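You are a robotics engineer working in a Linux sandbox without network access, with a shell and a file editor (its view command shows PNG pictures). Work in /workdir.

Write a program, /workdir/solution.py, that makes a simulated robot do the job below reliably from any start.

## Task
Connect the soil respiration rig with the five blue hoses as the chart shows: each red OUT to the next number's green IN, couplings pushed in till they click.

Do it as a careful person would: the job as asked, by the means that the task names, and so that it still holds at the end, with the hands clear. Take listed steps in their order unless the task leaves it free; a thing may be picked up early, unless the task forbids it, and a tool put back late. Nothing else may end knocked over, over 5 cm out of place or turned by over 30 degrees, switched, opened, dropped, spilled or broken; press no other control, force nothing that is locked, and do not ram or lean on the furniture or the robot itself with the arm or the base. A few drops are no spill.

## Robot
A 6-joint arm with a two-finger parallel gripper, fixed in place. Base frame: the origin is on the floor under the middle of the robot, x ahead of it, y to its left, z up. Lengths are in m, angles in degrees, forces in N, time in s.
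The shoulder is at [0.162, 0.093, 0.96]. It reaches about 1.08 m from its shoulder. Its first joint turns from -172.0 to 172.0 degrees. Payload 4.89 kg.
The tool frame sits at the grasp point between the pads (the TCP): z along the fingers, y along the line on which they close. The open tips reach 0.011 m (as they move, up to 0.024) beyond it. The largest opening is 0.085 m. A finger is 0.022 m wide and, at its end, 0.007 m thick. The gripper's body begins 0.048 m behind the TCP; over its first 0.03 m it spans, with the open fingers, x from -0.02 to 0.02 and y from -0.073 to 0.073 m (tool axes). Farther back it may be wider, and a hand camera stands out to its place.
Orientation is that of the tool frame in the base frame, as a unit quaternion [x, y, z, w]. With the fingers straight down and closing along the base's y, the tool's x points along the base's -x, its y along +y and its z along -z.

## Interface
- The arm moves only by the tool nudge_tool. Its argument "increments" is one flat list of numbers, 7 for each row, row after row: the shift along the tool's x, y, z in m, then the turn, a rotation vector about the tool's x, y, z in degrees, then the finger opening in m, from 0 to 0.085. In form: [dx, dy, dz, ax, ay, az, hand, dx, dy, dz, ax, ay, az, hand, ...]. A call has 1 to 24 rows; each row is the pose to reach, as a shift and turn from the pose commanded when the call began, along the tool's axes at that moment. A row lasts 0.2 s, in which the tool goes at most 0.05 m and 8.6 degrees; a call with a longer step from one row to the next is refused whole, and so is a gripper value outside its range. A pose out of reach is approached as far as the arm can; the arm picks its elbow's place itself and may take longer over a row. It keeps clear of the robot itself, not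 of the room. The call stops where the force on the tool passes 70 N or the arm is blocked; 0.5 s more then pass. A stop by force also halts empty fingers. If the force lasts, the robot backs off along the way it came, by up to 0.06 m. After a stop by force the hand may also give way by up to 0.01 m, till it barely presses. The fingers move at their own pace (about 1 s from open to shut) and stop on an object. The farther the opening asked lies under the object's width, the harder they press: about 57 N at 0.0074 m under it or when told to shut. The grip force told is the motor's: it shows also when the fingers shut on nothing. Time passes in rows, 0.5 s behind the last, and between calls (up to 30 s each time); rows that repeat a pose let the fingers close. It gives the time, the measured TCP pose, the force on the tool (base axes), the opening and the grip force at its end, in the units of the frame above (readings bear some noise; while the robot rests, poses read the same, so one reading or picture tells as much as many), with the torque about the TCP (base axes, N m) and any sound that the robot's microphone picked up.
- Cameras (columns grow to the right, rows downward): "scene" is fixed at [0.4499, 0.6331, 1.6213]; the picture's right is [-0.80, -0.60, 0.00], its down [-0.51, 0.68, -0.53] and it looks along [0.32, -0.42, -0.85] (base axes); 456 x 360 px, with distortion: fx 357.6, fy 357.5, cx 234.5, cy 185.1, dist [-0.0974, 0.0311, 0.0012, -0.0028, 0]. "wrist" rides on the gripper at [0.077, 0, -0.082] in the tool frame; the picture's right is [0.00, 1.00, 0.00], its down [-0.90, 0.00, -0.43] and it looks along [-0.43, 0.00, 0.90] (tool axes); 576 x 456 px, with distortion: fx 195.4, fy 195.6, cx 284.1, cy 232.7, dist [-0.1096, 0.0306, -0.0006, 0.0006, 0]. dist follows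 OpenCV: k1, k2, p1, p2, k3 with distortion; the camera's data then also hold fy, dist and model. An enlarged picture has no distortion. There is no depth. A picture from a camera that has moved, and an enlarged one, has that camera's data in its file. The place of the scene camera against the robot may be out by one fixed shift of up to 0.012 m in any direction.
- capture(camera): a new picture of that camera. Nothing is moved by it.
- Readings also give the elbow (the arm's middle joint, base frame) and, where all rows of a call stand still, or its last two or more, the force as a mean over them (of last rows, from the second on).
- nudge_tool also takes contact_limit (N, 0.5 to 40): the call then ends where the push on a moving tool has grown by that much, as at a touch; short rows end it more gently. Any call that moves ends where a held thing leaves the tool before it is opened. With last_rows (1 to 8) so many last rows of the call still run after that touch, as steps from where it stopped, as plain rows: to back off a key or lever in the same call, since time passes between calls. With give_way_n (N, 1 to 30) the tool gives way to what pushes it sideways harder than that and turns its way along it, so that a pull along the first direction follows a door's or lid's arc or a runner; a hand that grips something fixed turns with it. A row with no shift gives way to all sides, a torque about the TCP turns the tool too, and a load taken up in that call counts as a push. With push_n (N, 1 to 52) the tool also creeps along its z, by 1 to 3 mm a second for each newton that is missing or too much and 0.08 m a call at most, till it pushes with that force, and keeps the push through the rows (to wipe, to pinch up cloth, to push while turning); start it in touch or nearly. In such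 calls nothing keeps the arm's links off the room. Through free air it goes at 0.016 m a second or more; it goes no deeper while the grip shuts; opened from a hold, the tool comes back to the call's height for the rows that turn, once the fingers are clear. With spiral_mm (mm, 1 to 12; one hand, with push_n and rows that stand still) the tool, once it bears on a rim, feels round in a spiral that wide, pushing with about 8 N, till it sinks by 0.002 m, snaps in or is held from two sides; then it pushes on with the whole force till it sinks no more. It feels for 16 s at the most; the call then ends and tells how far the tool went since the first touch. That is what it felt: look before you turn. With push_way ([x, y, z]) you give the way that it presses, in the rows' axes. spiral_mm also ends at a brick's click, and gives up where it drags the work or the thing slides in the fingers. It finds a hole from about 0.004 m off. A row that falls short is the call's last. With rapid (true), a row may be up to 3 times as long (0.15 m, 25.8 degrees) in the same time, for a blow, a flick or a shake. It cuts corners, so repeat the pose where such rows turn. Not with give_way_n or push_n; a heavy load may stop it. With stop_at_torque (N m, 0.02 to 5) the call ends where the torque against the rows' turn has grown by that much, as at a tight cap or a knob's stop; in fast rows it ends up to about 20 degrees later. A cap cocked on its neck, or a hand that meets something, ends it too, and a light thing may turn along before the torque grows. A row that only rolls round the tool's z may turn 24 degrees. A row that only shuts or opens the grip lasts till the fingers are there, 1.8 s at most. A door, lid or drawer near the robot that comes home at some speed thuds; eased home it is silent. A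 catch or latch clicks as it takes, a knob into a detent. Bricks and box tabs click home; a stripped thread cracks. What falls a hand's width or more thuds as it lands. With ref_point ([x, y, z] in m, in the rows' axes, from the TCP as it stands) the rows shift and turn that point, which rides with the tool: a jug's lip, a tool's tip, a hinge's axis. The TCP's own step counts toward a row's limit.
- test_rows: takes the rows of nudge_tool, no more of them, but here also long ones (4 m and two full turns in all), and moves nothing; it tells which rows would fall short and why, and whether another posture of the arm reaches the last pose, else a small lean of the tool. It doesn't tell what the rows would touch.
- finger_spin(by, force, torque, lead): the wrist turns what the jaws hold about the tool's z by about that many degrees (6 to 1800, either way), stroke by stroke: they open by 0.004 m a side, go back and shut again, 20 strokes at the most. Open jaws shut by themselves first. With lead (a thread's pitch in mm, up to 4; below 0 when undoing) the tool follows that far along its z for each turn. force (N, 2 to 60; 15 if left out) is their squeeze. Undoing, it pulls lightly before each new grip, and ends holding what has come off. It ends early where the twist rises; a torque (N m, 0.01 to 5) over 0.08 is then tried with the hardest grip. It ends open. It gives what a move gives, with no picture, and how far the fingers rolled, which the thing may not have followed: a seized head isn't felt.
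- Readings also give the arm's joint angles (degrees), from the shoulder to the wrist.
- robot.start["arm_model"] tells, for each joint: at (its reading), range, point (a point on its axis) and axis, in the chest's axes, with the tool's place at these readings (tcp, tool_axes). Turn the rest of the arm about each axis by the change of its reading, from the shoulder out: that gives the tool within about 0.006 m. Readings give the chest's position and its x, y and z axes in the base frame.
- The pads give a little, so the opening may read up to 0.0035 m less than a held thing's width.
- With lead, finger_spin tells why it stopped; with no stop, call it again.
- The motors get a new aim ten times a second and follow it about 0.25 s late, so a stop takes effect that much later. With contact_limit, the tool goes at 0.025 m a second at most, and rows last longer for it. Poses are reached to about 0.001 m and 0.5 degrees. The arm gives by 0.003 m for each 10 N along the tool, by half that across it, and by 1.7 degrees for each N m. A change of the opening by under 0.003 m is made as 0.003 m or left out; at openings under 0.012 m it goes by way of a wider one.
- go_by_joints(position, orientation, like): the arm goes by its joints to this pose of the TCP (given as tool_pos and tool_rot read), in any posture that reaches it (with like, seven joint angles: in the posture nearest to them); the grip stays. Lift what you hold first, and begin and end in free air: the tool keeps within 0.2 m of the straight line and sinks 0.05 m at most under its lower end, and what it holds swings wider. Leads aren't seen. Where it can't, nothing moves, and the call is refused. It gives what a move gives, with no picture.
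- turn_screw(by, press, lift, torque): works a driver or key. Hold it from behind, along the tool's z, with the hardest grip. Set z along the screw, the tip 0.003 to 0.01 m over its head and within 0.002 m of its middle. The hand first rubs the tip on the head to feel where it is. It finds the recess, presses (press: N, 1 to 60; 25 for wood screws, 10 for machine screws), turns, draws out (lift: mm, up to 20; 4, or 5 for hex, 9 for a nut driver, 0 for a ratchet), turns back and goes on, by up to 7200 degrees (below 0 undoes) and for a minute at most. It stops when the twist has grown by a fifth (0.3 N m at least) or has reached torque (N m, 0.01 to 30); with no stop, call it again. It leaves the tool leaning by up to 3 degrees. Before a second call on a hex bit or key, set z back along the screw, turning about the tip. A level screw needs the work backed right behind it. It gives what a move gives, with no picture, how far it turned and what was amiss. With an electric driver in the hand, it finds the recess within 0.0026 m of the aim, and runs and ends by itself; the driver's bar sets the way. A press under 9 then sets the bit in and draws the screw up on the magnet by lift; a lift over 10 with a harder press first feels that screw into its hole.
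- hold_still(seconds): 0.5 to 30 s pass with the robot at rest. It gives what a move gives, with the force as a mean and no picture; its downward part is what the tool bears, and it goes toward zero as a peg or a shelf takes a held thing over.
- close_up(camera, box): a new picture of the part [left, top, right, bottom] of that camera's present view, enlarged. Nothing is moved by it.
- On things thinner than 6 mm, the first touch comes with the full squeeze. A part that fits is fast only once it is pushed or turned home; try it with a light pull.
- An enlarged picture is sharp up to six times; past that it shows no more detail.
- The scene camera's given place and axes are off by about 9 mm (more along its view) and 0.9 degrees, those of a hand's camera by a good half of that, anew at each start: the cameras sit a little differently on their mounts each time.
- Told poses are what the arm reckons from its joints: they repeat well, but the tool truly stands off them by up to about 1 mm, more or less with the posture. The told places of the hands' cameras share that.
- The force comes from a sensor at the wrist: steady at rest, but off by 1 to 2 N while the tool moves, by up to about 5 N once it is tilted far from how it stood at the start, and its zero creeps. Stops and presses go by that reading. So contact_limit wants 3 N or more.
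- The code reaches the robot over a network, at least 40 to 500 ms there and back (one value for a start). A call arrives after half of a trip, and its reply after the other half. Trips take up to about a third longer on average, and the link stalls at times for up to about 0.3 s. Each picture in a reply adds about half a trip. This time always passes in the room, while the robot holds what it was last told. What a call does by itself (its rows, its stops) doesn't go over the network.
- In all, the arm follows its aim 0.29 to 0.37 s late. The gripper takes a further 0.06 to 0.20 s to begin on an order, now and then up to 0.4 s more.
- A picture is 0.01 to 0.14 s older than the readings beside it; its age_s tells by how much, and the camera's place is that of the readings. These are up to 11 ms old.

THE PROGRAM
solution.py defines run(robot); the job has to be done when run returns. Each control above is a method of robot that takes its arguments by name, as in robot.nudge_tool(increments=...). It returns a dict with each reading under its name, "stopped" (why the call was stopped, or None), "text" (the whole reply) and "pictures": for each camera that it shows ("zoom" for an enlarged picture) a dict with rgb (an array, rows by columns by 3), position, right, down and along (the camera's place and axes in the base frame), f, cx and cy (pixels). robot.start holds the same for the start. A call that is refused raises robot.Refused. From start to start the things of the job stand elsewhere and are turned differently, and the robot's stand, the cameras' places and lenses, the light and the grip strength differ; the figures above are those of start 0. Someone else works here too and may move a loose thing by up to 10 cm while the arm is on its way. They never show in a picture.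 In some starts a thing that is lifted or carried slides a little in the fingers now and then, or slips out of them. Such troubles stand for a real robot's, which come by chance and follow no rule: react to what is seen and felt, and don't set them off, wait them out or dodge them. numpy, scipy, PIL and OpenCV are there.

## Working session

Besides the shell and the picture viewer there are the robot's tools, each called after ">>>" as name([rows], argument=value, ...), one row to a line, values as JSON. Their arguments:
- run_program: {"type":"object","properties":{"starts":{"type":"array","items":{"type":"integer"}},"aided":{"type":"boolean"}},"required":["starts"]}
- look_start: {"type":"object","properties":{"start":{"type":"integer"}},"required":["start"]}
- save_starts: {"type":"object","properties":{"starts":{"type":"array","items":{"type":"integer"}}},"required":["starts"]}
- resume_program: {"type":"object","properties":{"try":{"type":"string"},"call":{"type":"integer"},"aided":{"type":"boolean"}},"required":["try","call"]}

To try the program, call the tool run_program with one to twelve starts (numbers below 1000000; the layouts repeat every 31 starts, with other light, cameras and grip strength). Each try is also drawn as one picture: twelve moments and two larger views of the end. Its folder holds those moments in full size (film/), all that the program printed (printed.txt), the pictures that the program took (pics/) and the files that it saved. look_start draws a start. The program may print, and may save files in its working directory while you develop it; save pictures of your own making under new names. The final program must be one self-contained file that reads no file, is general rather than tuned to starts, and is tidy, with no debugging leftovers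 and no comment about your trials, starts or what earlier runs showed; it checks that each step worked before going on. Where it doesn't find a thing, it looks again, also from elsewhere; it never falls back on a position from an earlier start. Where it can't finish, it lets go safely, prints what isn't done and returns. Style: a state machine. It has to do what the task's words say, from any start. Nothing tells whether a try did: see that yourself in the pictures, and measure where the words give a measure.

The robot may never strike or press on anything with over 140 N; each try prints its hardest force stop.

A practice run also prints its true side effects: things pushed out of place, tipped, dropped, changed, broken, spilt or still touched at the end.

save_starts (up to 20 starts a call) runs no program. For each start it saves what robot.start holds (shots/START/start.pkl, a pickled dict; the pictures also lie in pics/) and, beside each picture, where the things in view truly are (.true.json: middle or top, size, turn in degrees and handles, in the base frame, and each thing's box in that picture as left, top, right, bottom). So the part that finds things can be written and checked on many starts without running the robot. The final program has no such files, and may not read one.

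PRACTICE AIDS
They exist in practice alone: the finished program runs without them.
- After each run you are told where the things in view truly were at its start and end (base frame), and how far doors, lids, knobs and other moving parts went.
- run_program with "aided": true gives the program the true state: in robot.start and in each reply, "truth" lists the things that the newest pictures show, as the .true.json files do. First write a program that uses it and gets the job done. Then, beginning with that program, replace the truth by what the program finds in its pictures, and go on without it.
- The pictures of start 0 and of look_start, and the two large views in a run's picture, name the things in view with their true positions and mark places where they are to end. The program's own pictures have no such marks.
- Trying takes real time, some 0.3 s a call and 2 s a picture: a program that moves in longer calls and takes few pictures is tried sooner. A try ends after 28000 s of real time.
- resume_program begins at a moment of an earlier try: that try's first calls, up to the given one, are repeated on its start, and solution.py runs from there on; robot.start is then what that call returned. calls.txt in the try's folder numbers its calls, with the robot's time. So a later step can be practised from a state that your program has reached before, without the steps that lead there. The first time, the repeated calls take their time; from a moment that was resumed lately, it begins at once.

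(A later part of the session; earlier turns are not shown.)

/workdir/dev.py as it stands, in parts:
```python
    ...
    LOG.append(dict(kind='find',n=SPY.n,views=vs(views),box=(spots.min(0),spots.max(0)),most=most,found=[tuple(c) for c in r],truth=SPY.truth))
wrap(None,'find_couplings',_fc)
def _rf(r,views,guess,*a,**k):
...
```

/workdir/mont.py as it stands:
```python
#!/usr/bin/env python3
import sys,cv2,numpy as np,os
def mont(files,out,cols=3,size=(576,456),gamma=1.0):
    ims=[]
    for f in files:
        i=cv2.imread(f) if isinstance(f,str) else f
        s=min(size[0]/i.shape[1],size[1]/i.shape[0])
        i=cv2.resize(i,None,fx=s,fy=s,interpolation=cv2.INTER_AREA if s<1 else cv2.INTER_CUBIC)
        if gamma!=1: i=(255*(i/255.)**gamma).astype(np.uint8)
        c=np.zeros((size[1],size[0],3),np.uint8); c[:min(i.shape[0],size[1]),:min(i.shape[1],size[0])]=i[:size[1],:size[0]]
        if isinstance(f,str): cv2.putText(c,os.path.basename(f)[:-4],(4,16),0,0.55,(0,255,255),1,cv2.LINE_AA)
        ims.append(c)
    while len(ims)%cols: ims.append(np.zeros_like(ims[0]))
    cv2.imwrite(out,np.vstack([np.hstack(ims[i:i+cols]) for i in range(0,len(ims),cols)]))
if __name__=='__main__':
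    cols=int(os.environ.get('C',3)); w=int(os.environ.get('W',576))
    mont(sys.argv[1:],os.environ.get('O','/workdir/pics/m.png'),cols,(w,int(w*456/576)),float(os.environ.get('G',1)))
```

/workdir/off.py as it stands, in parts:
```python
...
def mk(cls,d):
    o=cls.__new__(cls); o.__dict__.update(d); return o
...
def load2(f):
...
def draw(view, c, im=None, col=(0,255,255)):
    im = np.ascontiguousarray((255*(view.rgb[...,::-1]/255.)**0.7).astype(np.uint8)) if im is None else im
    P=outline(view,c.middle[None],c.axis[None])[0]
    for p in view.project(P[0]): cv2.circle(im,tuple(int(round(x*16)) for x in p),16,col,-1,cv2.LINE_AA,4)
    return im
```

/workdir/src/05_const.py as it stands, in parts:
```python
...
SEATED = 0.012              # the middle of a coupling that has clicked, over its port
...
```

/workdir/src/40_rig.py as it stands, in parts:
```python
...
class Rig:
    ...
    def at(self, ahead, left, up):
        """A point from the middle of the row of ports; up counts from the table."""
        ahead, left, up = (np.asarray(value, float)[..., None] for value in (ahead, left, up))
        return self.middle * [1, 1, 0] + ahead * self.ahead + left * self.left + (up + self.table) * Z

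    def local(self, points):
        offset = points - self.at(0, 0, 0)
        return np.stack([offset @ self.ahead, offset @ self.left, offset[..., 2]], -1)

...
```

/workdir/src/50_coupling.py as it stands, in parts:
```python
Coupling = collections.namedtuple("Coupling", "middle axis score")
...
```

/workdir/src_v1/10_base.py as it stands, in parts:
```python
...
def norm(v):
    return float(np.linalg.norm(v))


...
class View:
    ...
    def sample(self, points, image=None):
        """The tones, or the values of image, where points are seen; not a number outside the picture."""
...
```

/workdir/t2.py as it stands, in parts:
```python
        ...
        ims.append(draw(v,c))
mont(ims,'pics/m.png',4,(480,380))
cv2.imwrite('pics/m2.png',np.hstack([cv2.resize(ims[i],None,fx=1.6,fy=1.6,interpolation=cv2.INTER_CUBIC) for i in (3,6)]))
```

View /workdir/runs/026_start2/film.png

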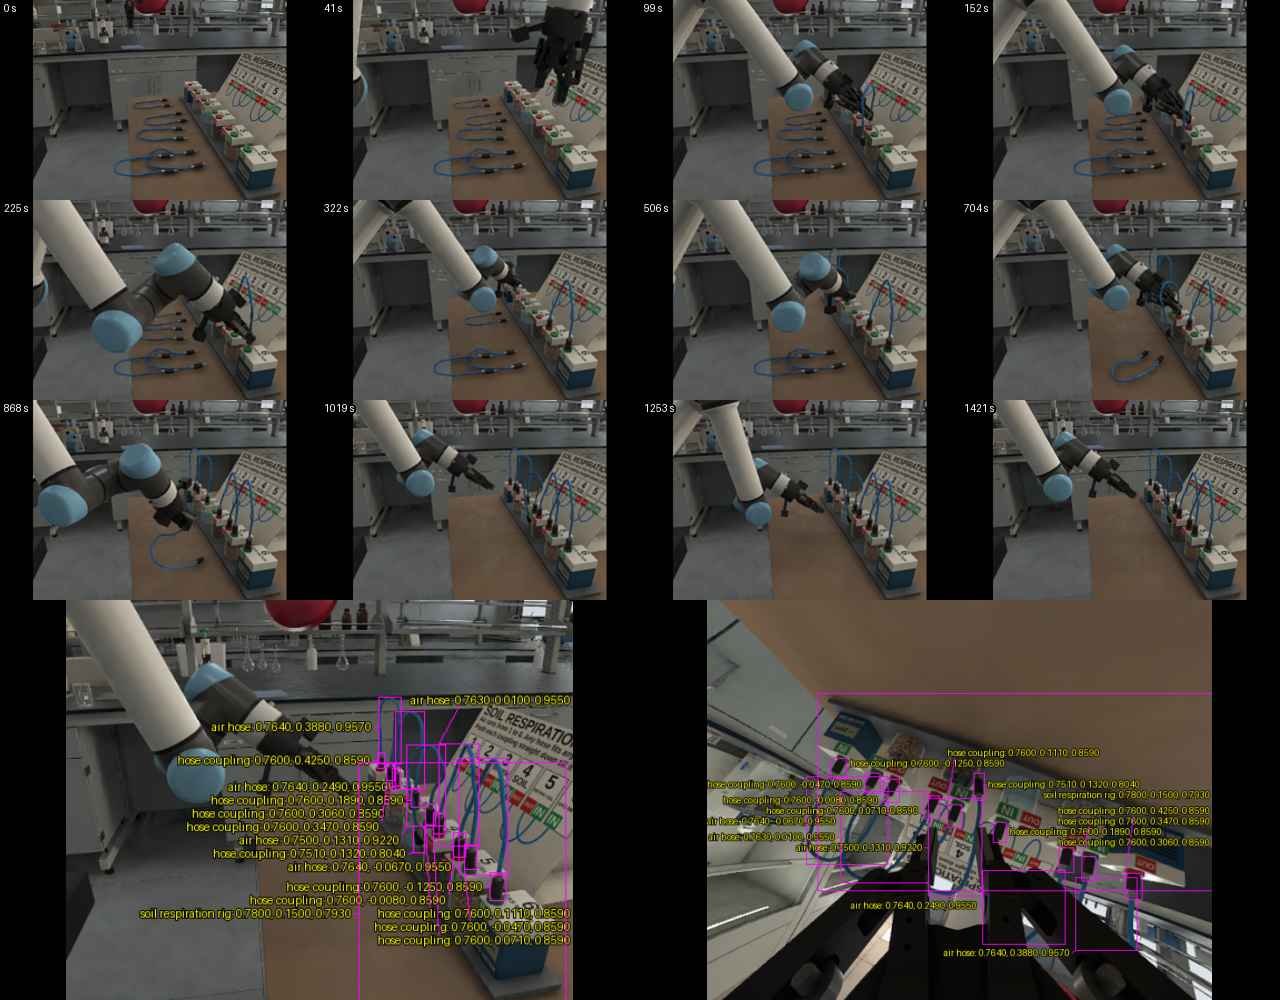

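```bash
cd /workdir && cat > t6.py <<'E'
from off import *
import sys
for d in sorted(glob.glob(sys.argv[1])):
    L=load2(d+'/d.pkl'); out={}
    for l in L:
        if l['kind']!='rise' or not l['truth']: continue
        T=[t for t in l['truth'] if t['name']=='hose coupling' and norm((t['centre']-l['port'])[:2])<0.006 and t['centre'][2]<0.8605]
        if T: out[round(l['port'][1],3)]=((l['port']+SEATED*Z-T[0]['centre'])*1000).round(1)
    E=np.array([out[k] for k in sorted(out)]); print(d,'first',E[:2].mean(0),'last',E[-2:].mean(0),'mean',E.mean(0).round(1),'max',np.abs(E).max(0))
E
python3 t6.py 'runs/026*'; python3 t6.py 'runs/021_start1*'; sed -n '/^SURVEY call 596/,$p' runs/026_start2/log.txt | head -34; sed -n '513,518p' runs/026_start3/calls.txt
```

```text
runs/026_start0 first [ 0.4 -0.7  0.1] last [ 0.1  -0.95  0.1 ] mean [ 0.2 -0.7  0.1] max [0.4 1.  0.1]
runs/026_start1 first [ 1.15  0.   -0.3 ] last [ 1.65  0.15 -0.3 ] mean [ 1.4  0.3 -0.3] max [1.7 1.1 0.3]
runs/026_start2 first [ 1.25 -0.95  0.8 ] last [ 1.25 -0.65  0.8 ] mean [ 1.1 -0.9  0.8] max [1.8 1.1 0.8]
runs/026_start3 first [0.15 0.9  0.2 ] last [0.2 1.3 0.2] mean [0.1 1.1 0.2] max [0.9 1.3 0.2]
runs/026_start5 first [-1.85  0.4  -0.7 ] last [-1.3   0.55 -0.7 ] mean [-1.6  0.8 -0.7] max [1.9 1.5 0.7]
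runs/026_start6 first [ 0.   -1.05  0.6 ] last [ 0.35 -0.9   0.6 ] mean [ 0.2 -0.7  0.6] max [0.4 1.1 0.6]
runs/021_start10 first [ 0.8  -1.15 -0.4 ] last [ 1.15 -1.1  -0.4 ] mean [ 1.  -0.8 -0.4] max [1.2 1.2 0.4]
runs/021_start17 first [-0.35 -1.85 -0.6 ] last [-0.5  -1.85 -0.6 ] mean [-0.4 -1.6 -0.7] max [0.5 1.9 1.6]
SURVEY call 596 t 829
  table 3 burden [-8, -8, -8]
PICK call 609 t 840
  close 0.47 [0.628 0.015 0.749] [ 0.6 -1.5  1.1] t92/90
TURN_UP call 623 t 868
  held 0.56 moved [-0.4 -0.  -0.3] lean 55 err [-0.2  0.4  1.2] t0/2
CHOOSE_PORT call 632 t 883
PLUG call 635 t 888
  held 0.45 moved [0.4 0.  0.3] lean 55 err [-0.2 -0.1  0.5] t0/2
  press 20 5.1  left [-1. -1.  2.]
  spiral [-0.0006, -0.0009, -0.0062]  it sank and bears again, or call 650
  press 20 -1.3  left [-1. -0.  2.]
  wiggle True [-4.1  3.1  0.9]
  press 46 2.7 click left [0. 0. 3.]
CHECK_SEAT call 664 t 929
  rise 1 IN 4 0.3 [0.859]
FETCH call 665 t 929
BRING call 671 t 936
  close 0.64 [0.75  0.131 0.805] [ 0.3 -1.   1.2] t21/22
BRING: the fingers met something on their way
RECOVER call 682 t 952
FETCH call 684 t 956
BRING call 689 t 961
  close 0.63 [0.751 0.131 0.805] [ 0.5 -1.   0.9] t21/22
BRING: the fingers met something on their way
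RECOVER call 700 t 978
FETCH call 702 t 981
BRING call 707 t 987
  close 0.63 [0.75  0.131 0.805] [-0.3 -1.1  1. ] t21/22
BRING: the fingers met something on their way
RECOVER call 718 t 1004
FETCH call 720 t 1007
BRING call 725 t 1012
  close 0.63 [0.751 0.131 0.805] [ 0.6 -1.   1. ] t21/23
513 945.1 s nudge_tool
514 947.6 s nudge_tool
515 949.5 s nudge_tool
516 951.0 s hold_still
517 952.6 s hold_still
518 954.3 s nudge_tool
```

```bash
cd /workdir && for s in 0 1 2 3 5 6; do echo "== $s"; awk '/^PLUG call/{if(l)print l; l=""} /held/{if(l==""&&0)next; h=$0; sub(/.*err/,"",h)} /spiral/{x=$0; sub(/.*spiral /,"",x); sub(/\].*/,"",x); gsub(/0\.00/,"",x); l=l (l==""?h:"") " S" x} /wiggle False/{l=l (l==""?h:"") " F"} /press 46/{if(l!="")l=l " ok"} END{print l}' runs/026_start$s/log.txt; done
```

```text
== 0
 [0.3 0.2 0.5] t0/2 F S[-34, -05, -7 F S[-29, 16, -5 ok
 [-0.3  1.2  0.1] t0/3 S[-3, 34, -66 F S[-38, 31, -64 ok
 [1.  0.8 0.5] t0/2 S[04, 12, -74 ok
 [-0.1  0.6 -0. ] t0/4 S[-16, 13, -61 ok
 [-0.5  1.3  0.7] t0/3 F S[-46, 23, -65 ok
 [0.6 0.5 0.4] t0/2 S[-09, 19, -63 ok
 [1.5 0.3 0.6] t0/7 S[1, -7, -77 F S[28, -84, -78 F F
 [-0.2  1.1  1. ] t0/1 S[-01, 22, -69 F S[-46, 16, -69 ok
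== 1
 [-2.2  0.2 -0.3] t0/6 S[-36, 15, -56 ok
 [ 0.1 -0.6  0.3] t0/2 S[-29, 04, -66 ok
 [ 0.6 -0.8  0.4] t0/1 F S[-34, -08, -65 ok
 [ 0.4 -0.5  0.3] t0/1 S[-09, -11, -5 F S[-51, 28, -77 ok

== 2
 [-0.  -0.4  1.1] t0/1 F S[-26, 49, -52 F S[17, -3, -54 ok
 [0.2 0.  0.9] t0/3 F S[-55, 09, -64 ok
 [-0.1 -0.3  0.8] t0/1 F S[-33, -25, -69 ok
 [-0.   0.2  0.8] t0/3 S[-3, 02, -65 ok
 [-0.2 -0.1  0.5] t0/2 S[-06, -09, -62 ok
== 3
 [-0.5  0.1  1. ] t0/2 S[-12, -25, -41 ok
 [-1.3  0.   0.7] t0/2 S[-04, -14, -41 F S[-58, -06, -59 ok
 [ 1.2 -0.2  0.5] t0/3 F S[-33, -19, -69 ok

== 5
 [ 0.  -0.1 -0.8] t0/3 S[01, -07, -81 ok
 [-2.7 -0.2  0. ] t0/2 S[-23, -08, -63 ok
 [ 1.1  0.1 -1.2] t0/1 S[32, -23, -5 ok
 [-3.3 -0.2 -0.4] t0/3 S[-38, -02, -71 ok
 [ 1.7 -0.5 -0.9] t0/3 S[4, -26, -5 ok
 [ 0.4  0.6 -0.8] t0/1 S[09, -16, -6 ok

== 6
 [-0.4 -0.1  0.9] t0/1 F S[-36, -18, -67 F S[34, 21, -79 ok
 [-0.2  0.1  1.2] t0/3 F S[-61, 09, -66 ok
 [-0.1  0.4  1.5] t0/3 S[-06, 11, -7 ok
 [0.1 0.8 1.3] t0/1 S[26, 06, -48 ok
 [-0.6  0.2  1. ] t0/3 S[-3, 19, -63 ok
```

```bash
cd /workdir && cat > t7.py <<'E'
from off import *
import sys
d=sys.argv[1]; lo,hi=int(sys.argv[2]),int(sys.argv[3])
L=load2(d+'/d.pkl'); ims=[]; seen=set()
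for l in L:
    if not lo<=l['n']<=hi: continue
    for v in l['views']:
        k=v.rgb.tobytes()[:3000]
        if k in seen: continue
        seen.add(k)
        im=np.ascontiguousarray((255*(v.rgb[...,::-1]/255.)**0.75).astype(np.uint8))
        if l['kind']=='find':
            for c in l['found']: draw(v,Coupling(*c),im)
        im=np.ascontiguousarray(im[::-1,::-1]); cv2.putText(im,'%s %d'%(l['kind'],l['n']),(5,25),0,0.8,(0,255,255),2); ims.append(im)
print(len(ims)); mont(ims[:20],'pics/m.png',int(sys.argv[4]) if len(sys.argv)>4 else 4,(440,348))
E
python3 t7.py runs/026_start2 480 556
```

```text
11
```

View /workdir/pics/m.png

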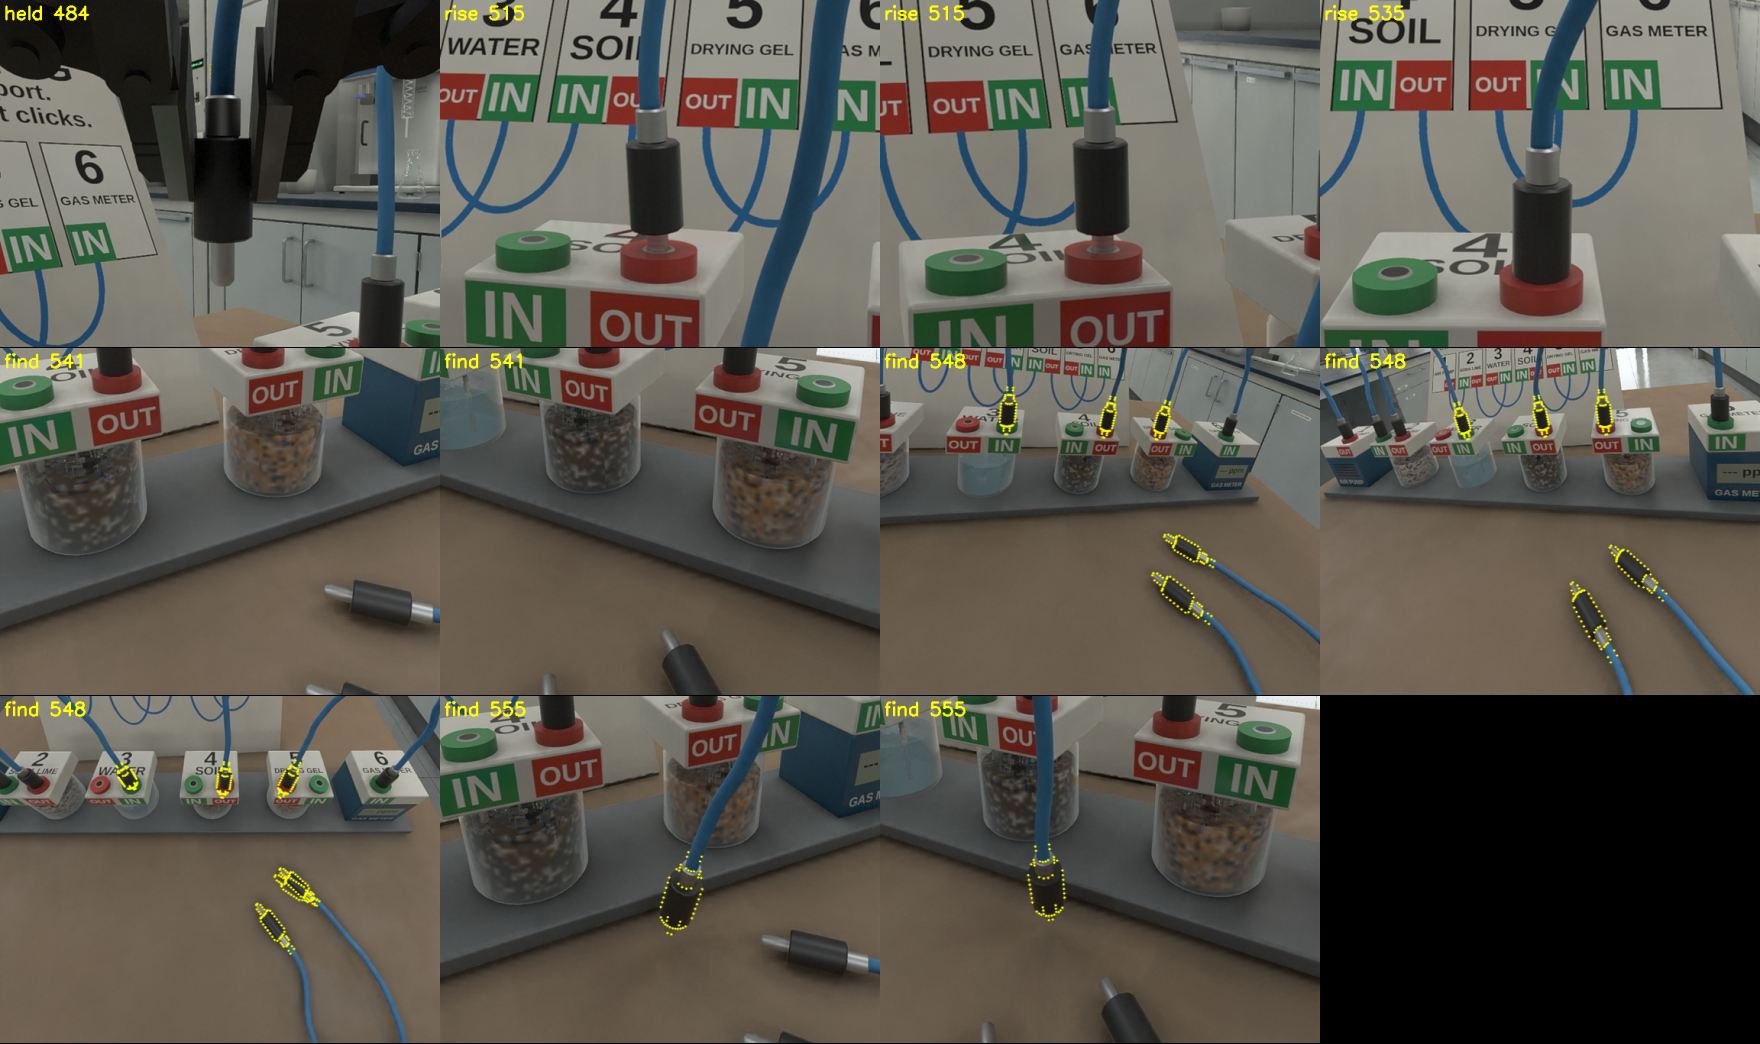

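```bash
cd /workdir && python3 t7.py runs/026_start2 606 690
```

```text
21
```

View /workdir/pics/m.png

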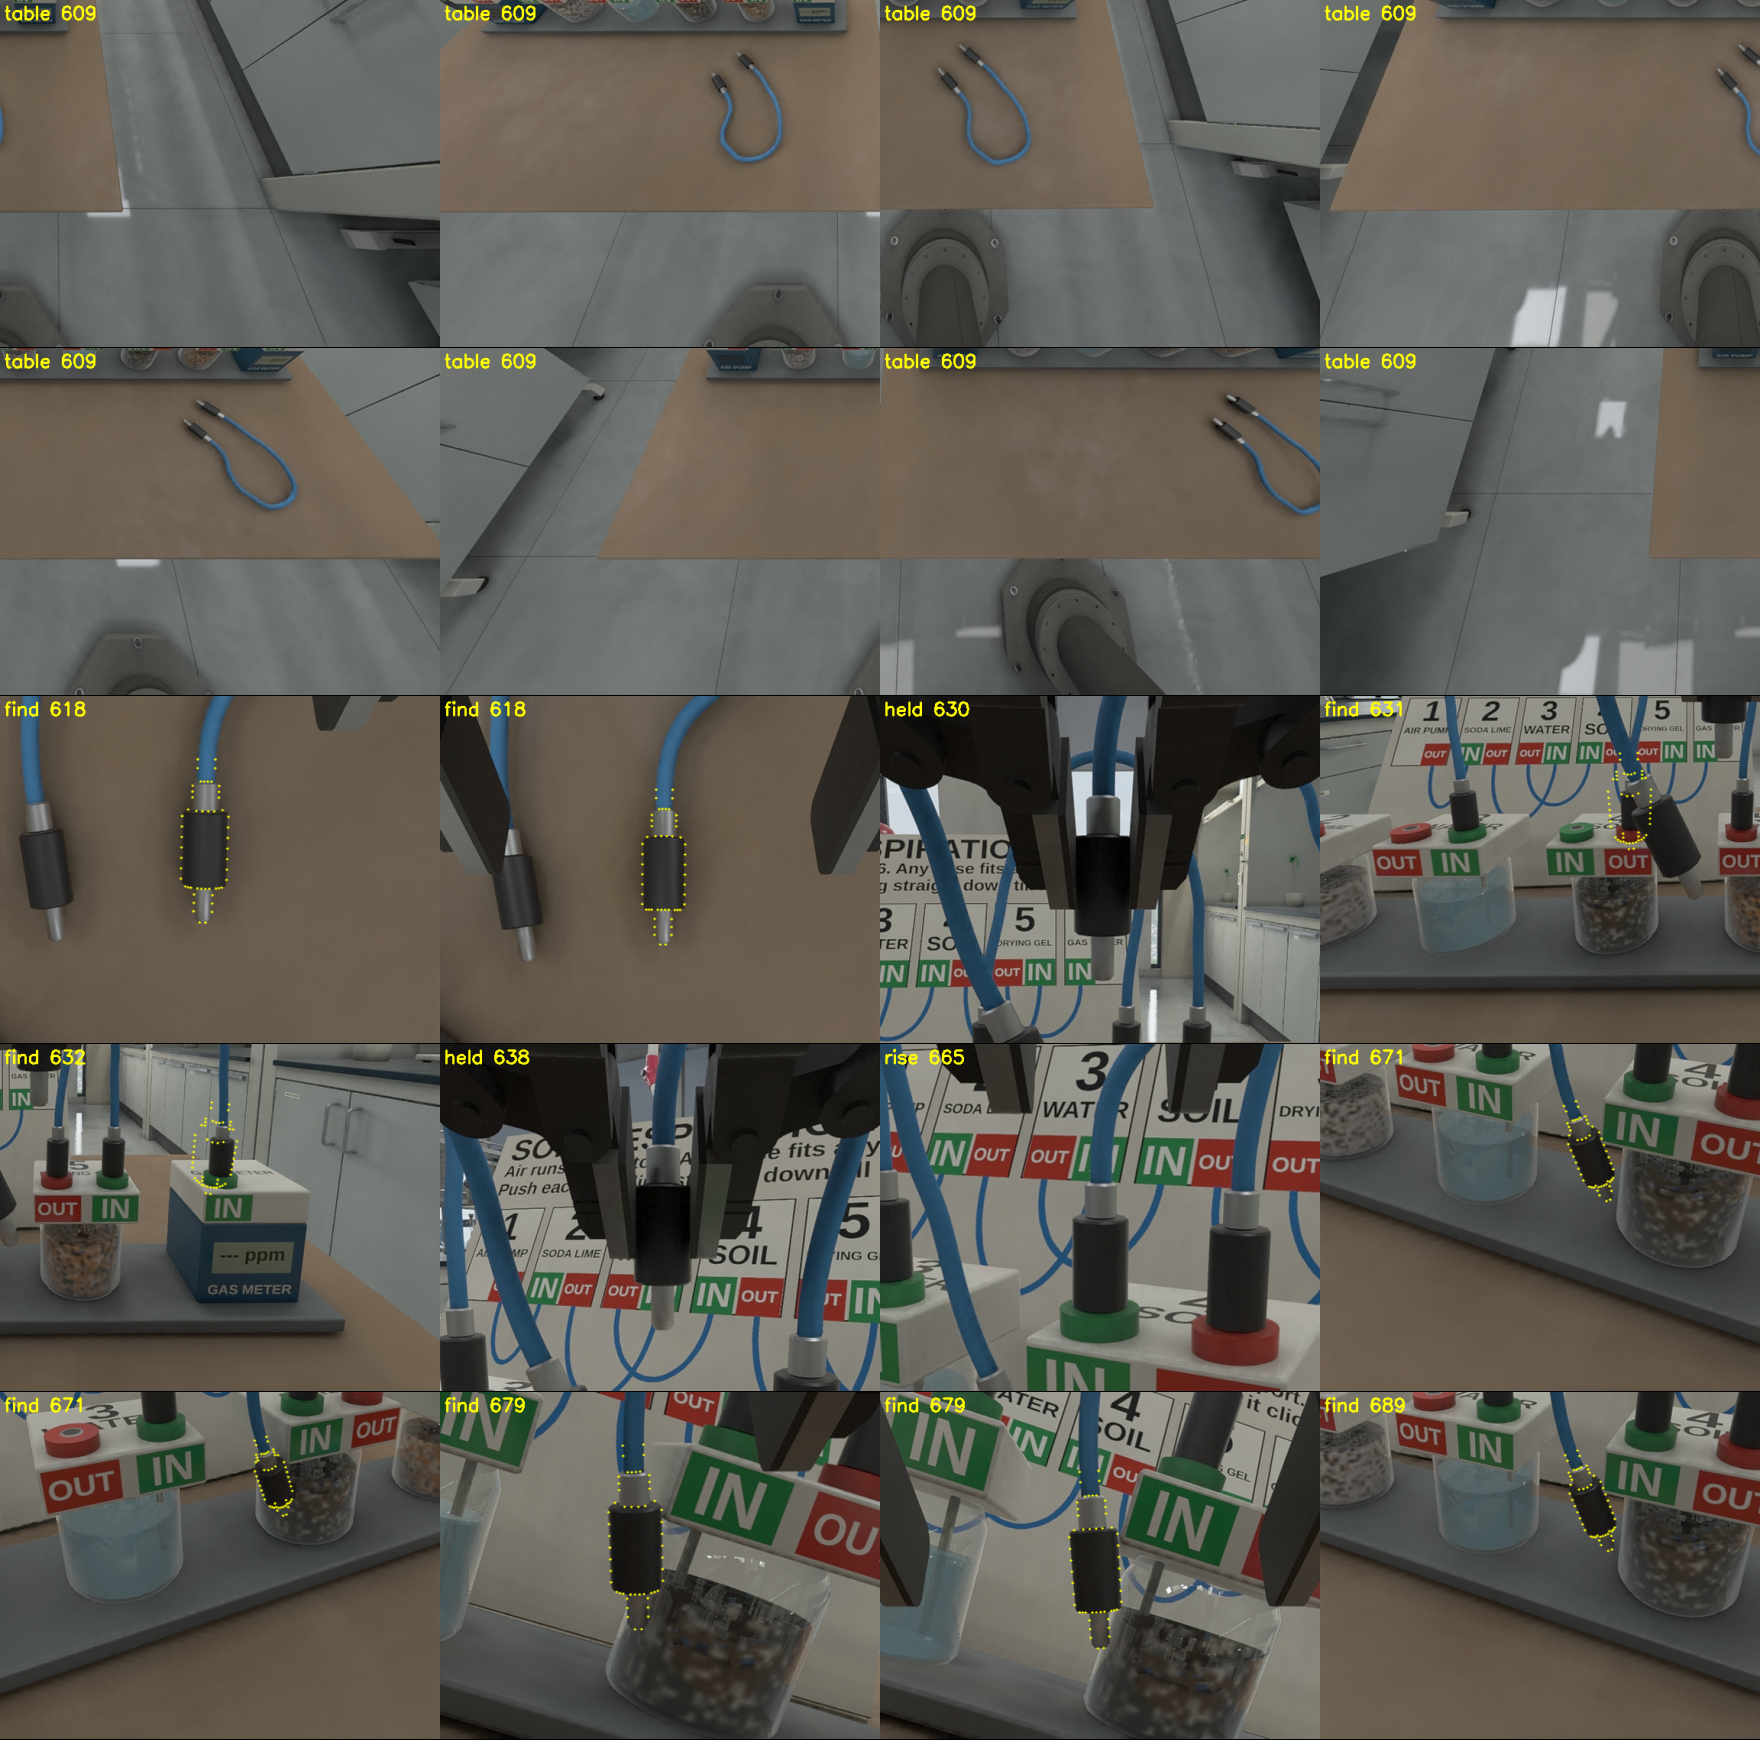

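```bash
cd /workdir && grep -E "table|PICK|close|TURN_UP|held" runs/026_start2/log.txt | sed -n '20,36p'; cat > t8.py <<'E'
from off import *
import sys
d=sys.argv[1]
L=load2(d+'/d.pkl'); ims=[]
for l in L:
    if l['kind']!='table': continue
    rig=mk(Rig,l['rig']); a,b=np.meshgrid(np.arange(0.0,-0.34,-0.001),np.arange(0.43,-0.43,-0.001),indexing='ij')
    P=rig.at(a,b,0.004); S=np.array([v.sample(P,v.rgb.astype(np.float32)) for v in l['views']])
    im=np.ascontiguousarray(np.nan_to_num(np.nanmedian(S,0))[...,::-1].astype(np.uint8))
    for c in l['couplings']:
        q=rig.local(c[0]); cv2.putText(im,'%.2f'%c[2],(int((0.43-q[1])*1000)+8,int(-q[0]*1000)),0,0.45,(0,255,255),1)
    cv2.putText(im,str(l['n']),(5,25),0,0.8,(0,255,255),2); ims.append(im)
mont(ims,'pics/m.png',2,(860,340),0.8)
E
python3 t8.py runs/026_start2 2>/dev/null
```

```text
TURN_UP call 337 t 466
  held 0.55 moved [-0.8  0.  -0.6] lean 55 err [ 0.3 -0.5  0.7] t0/1
  held 0.50 moved [ 0.  0. -0.] lean 55 err [-0.1 -0.3  0.8] t0/1
  close 0.61 [0.724 0.229 0.796] [ 0.7 -1.1  1.4] t15/17
  held 0.41 moved [-0.  0.  0.] lean 45 err [-0.   0.2  0.8] t0/3
  table 4 burden [2, -1, 2, -1]
PICK call 455 t 623
  close 0.41 [ 0.562 -0.059  0.749] [ 0.3 -0.6  1.4] t92/90
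TURN_UP call 469 t 654
  held 0.51 moved [3.7 0.  2.6] lean 55 err [ 4.5 -0.   0.1] t0/5
  held 0.45 moved [ 0. -0.  0.] lean 55 err [ 3.9 -0.   0.5] t0/4
  close 0.46 [0.702 0.032 0.774] [ 2.3 -2.  -0.1] t15/16
  held 0.49 moved [-0.4 -0.  -0.4] lean 45 err [ 2.5 -0.2  0.8] t0/2
  table 3 burden [-8, -8, -8]
PICK call 609 t 840
  close 0.47 [0.628 0.015 0.749] [ 0.6 -1.5  1.1] t92/90
TURN_UP call 623 t 868
```

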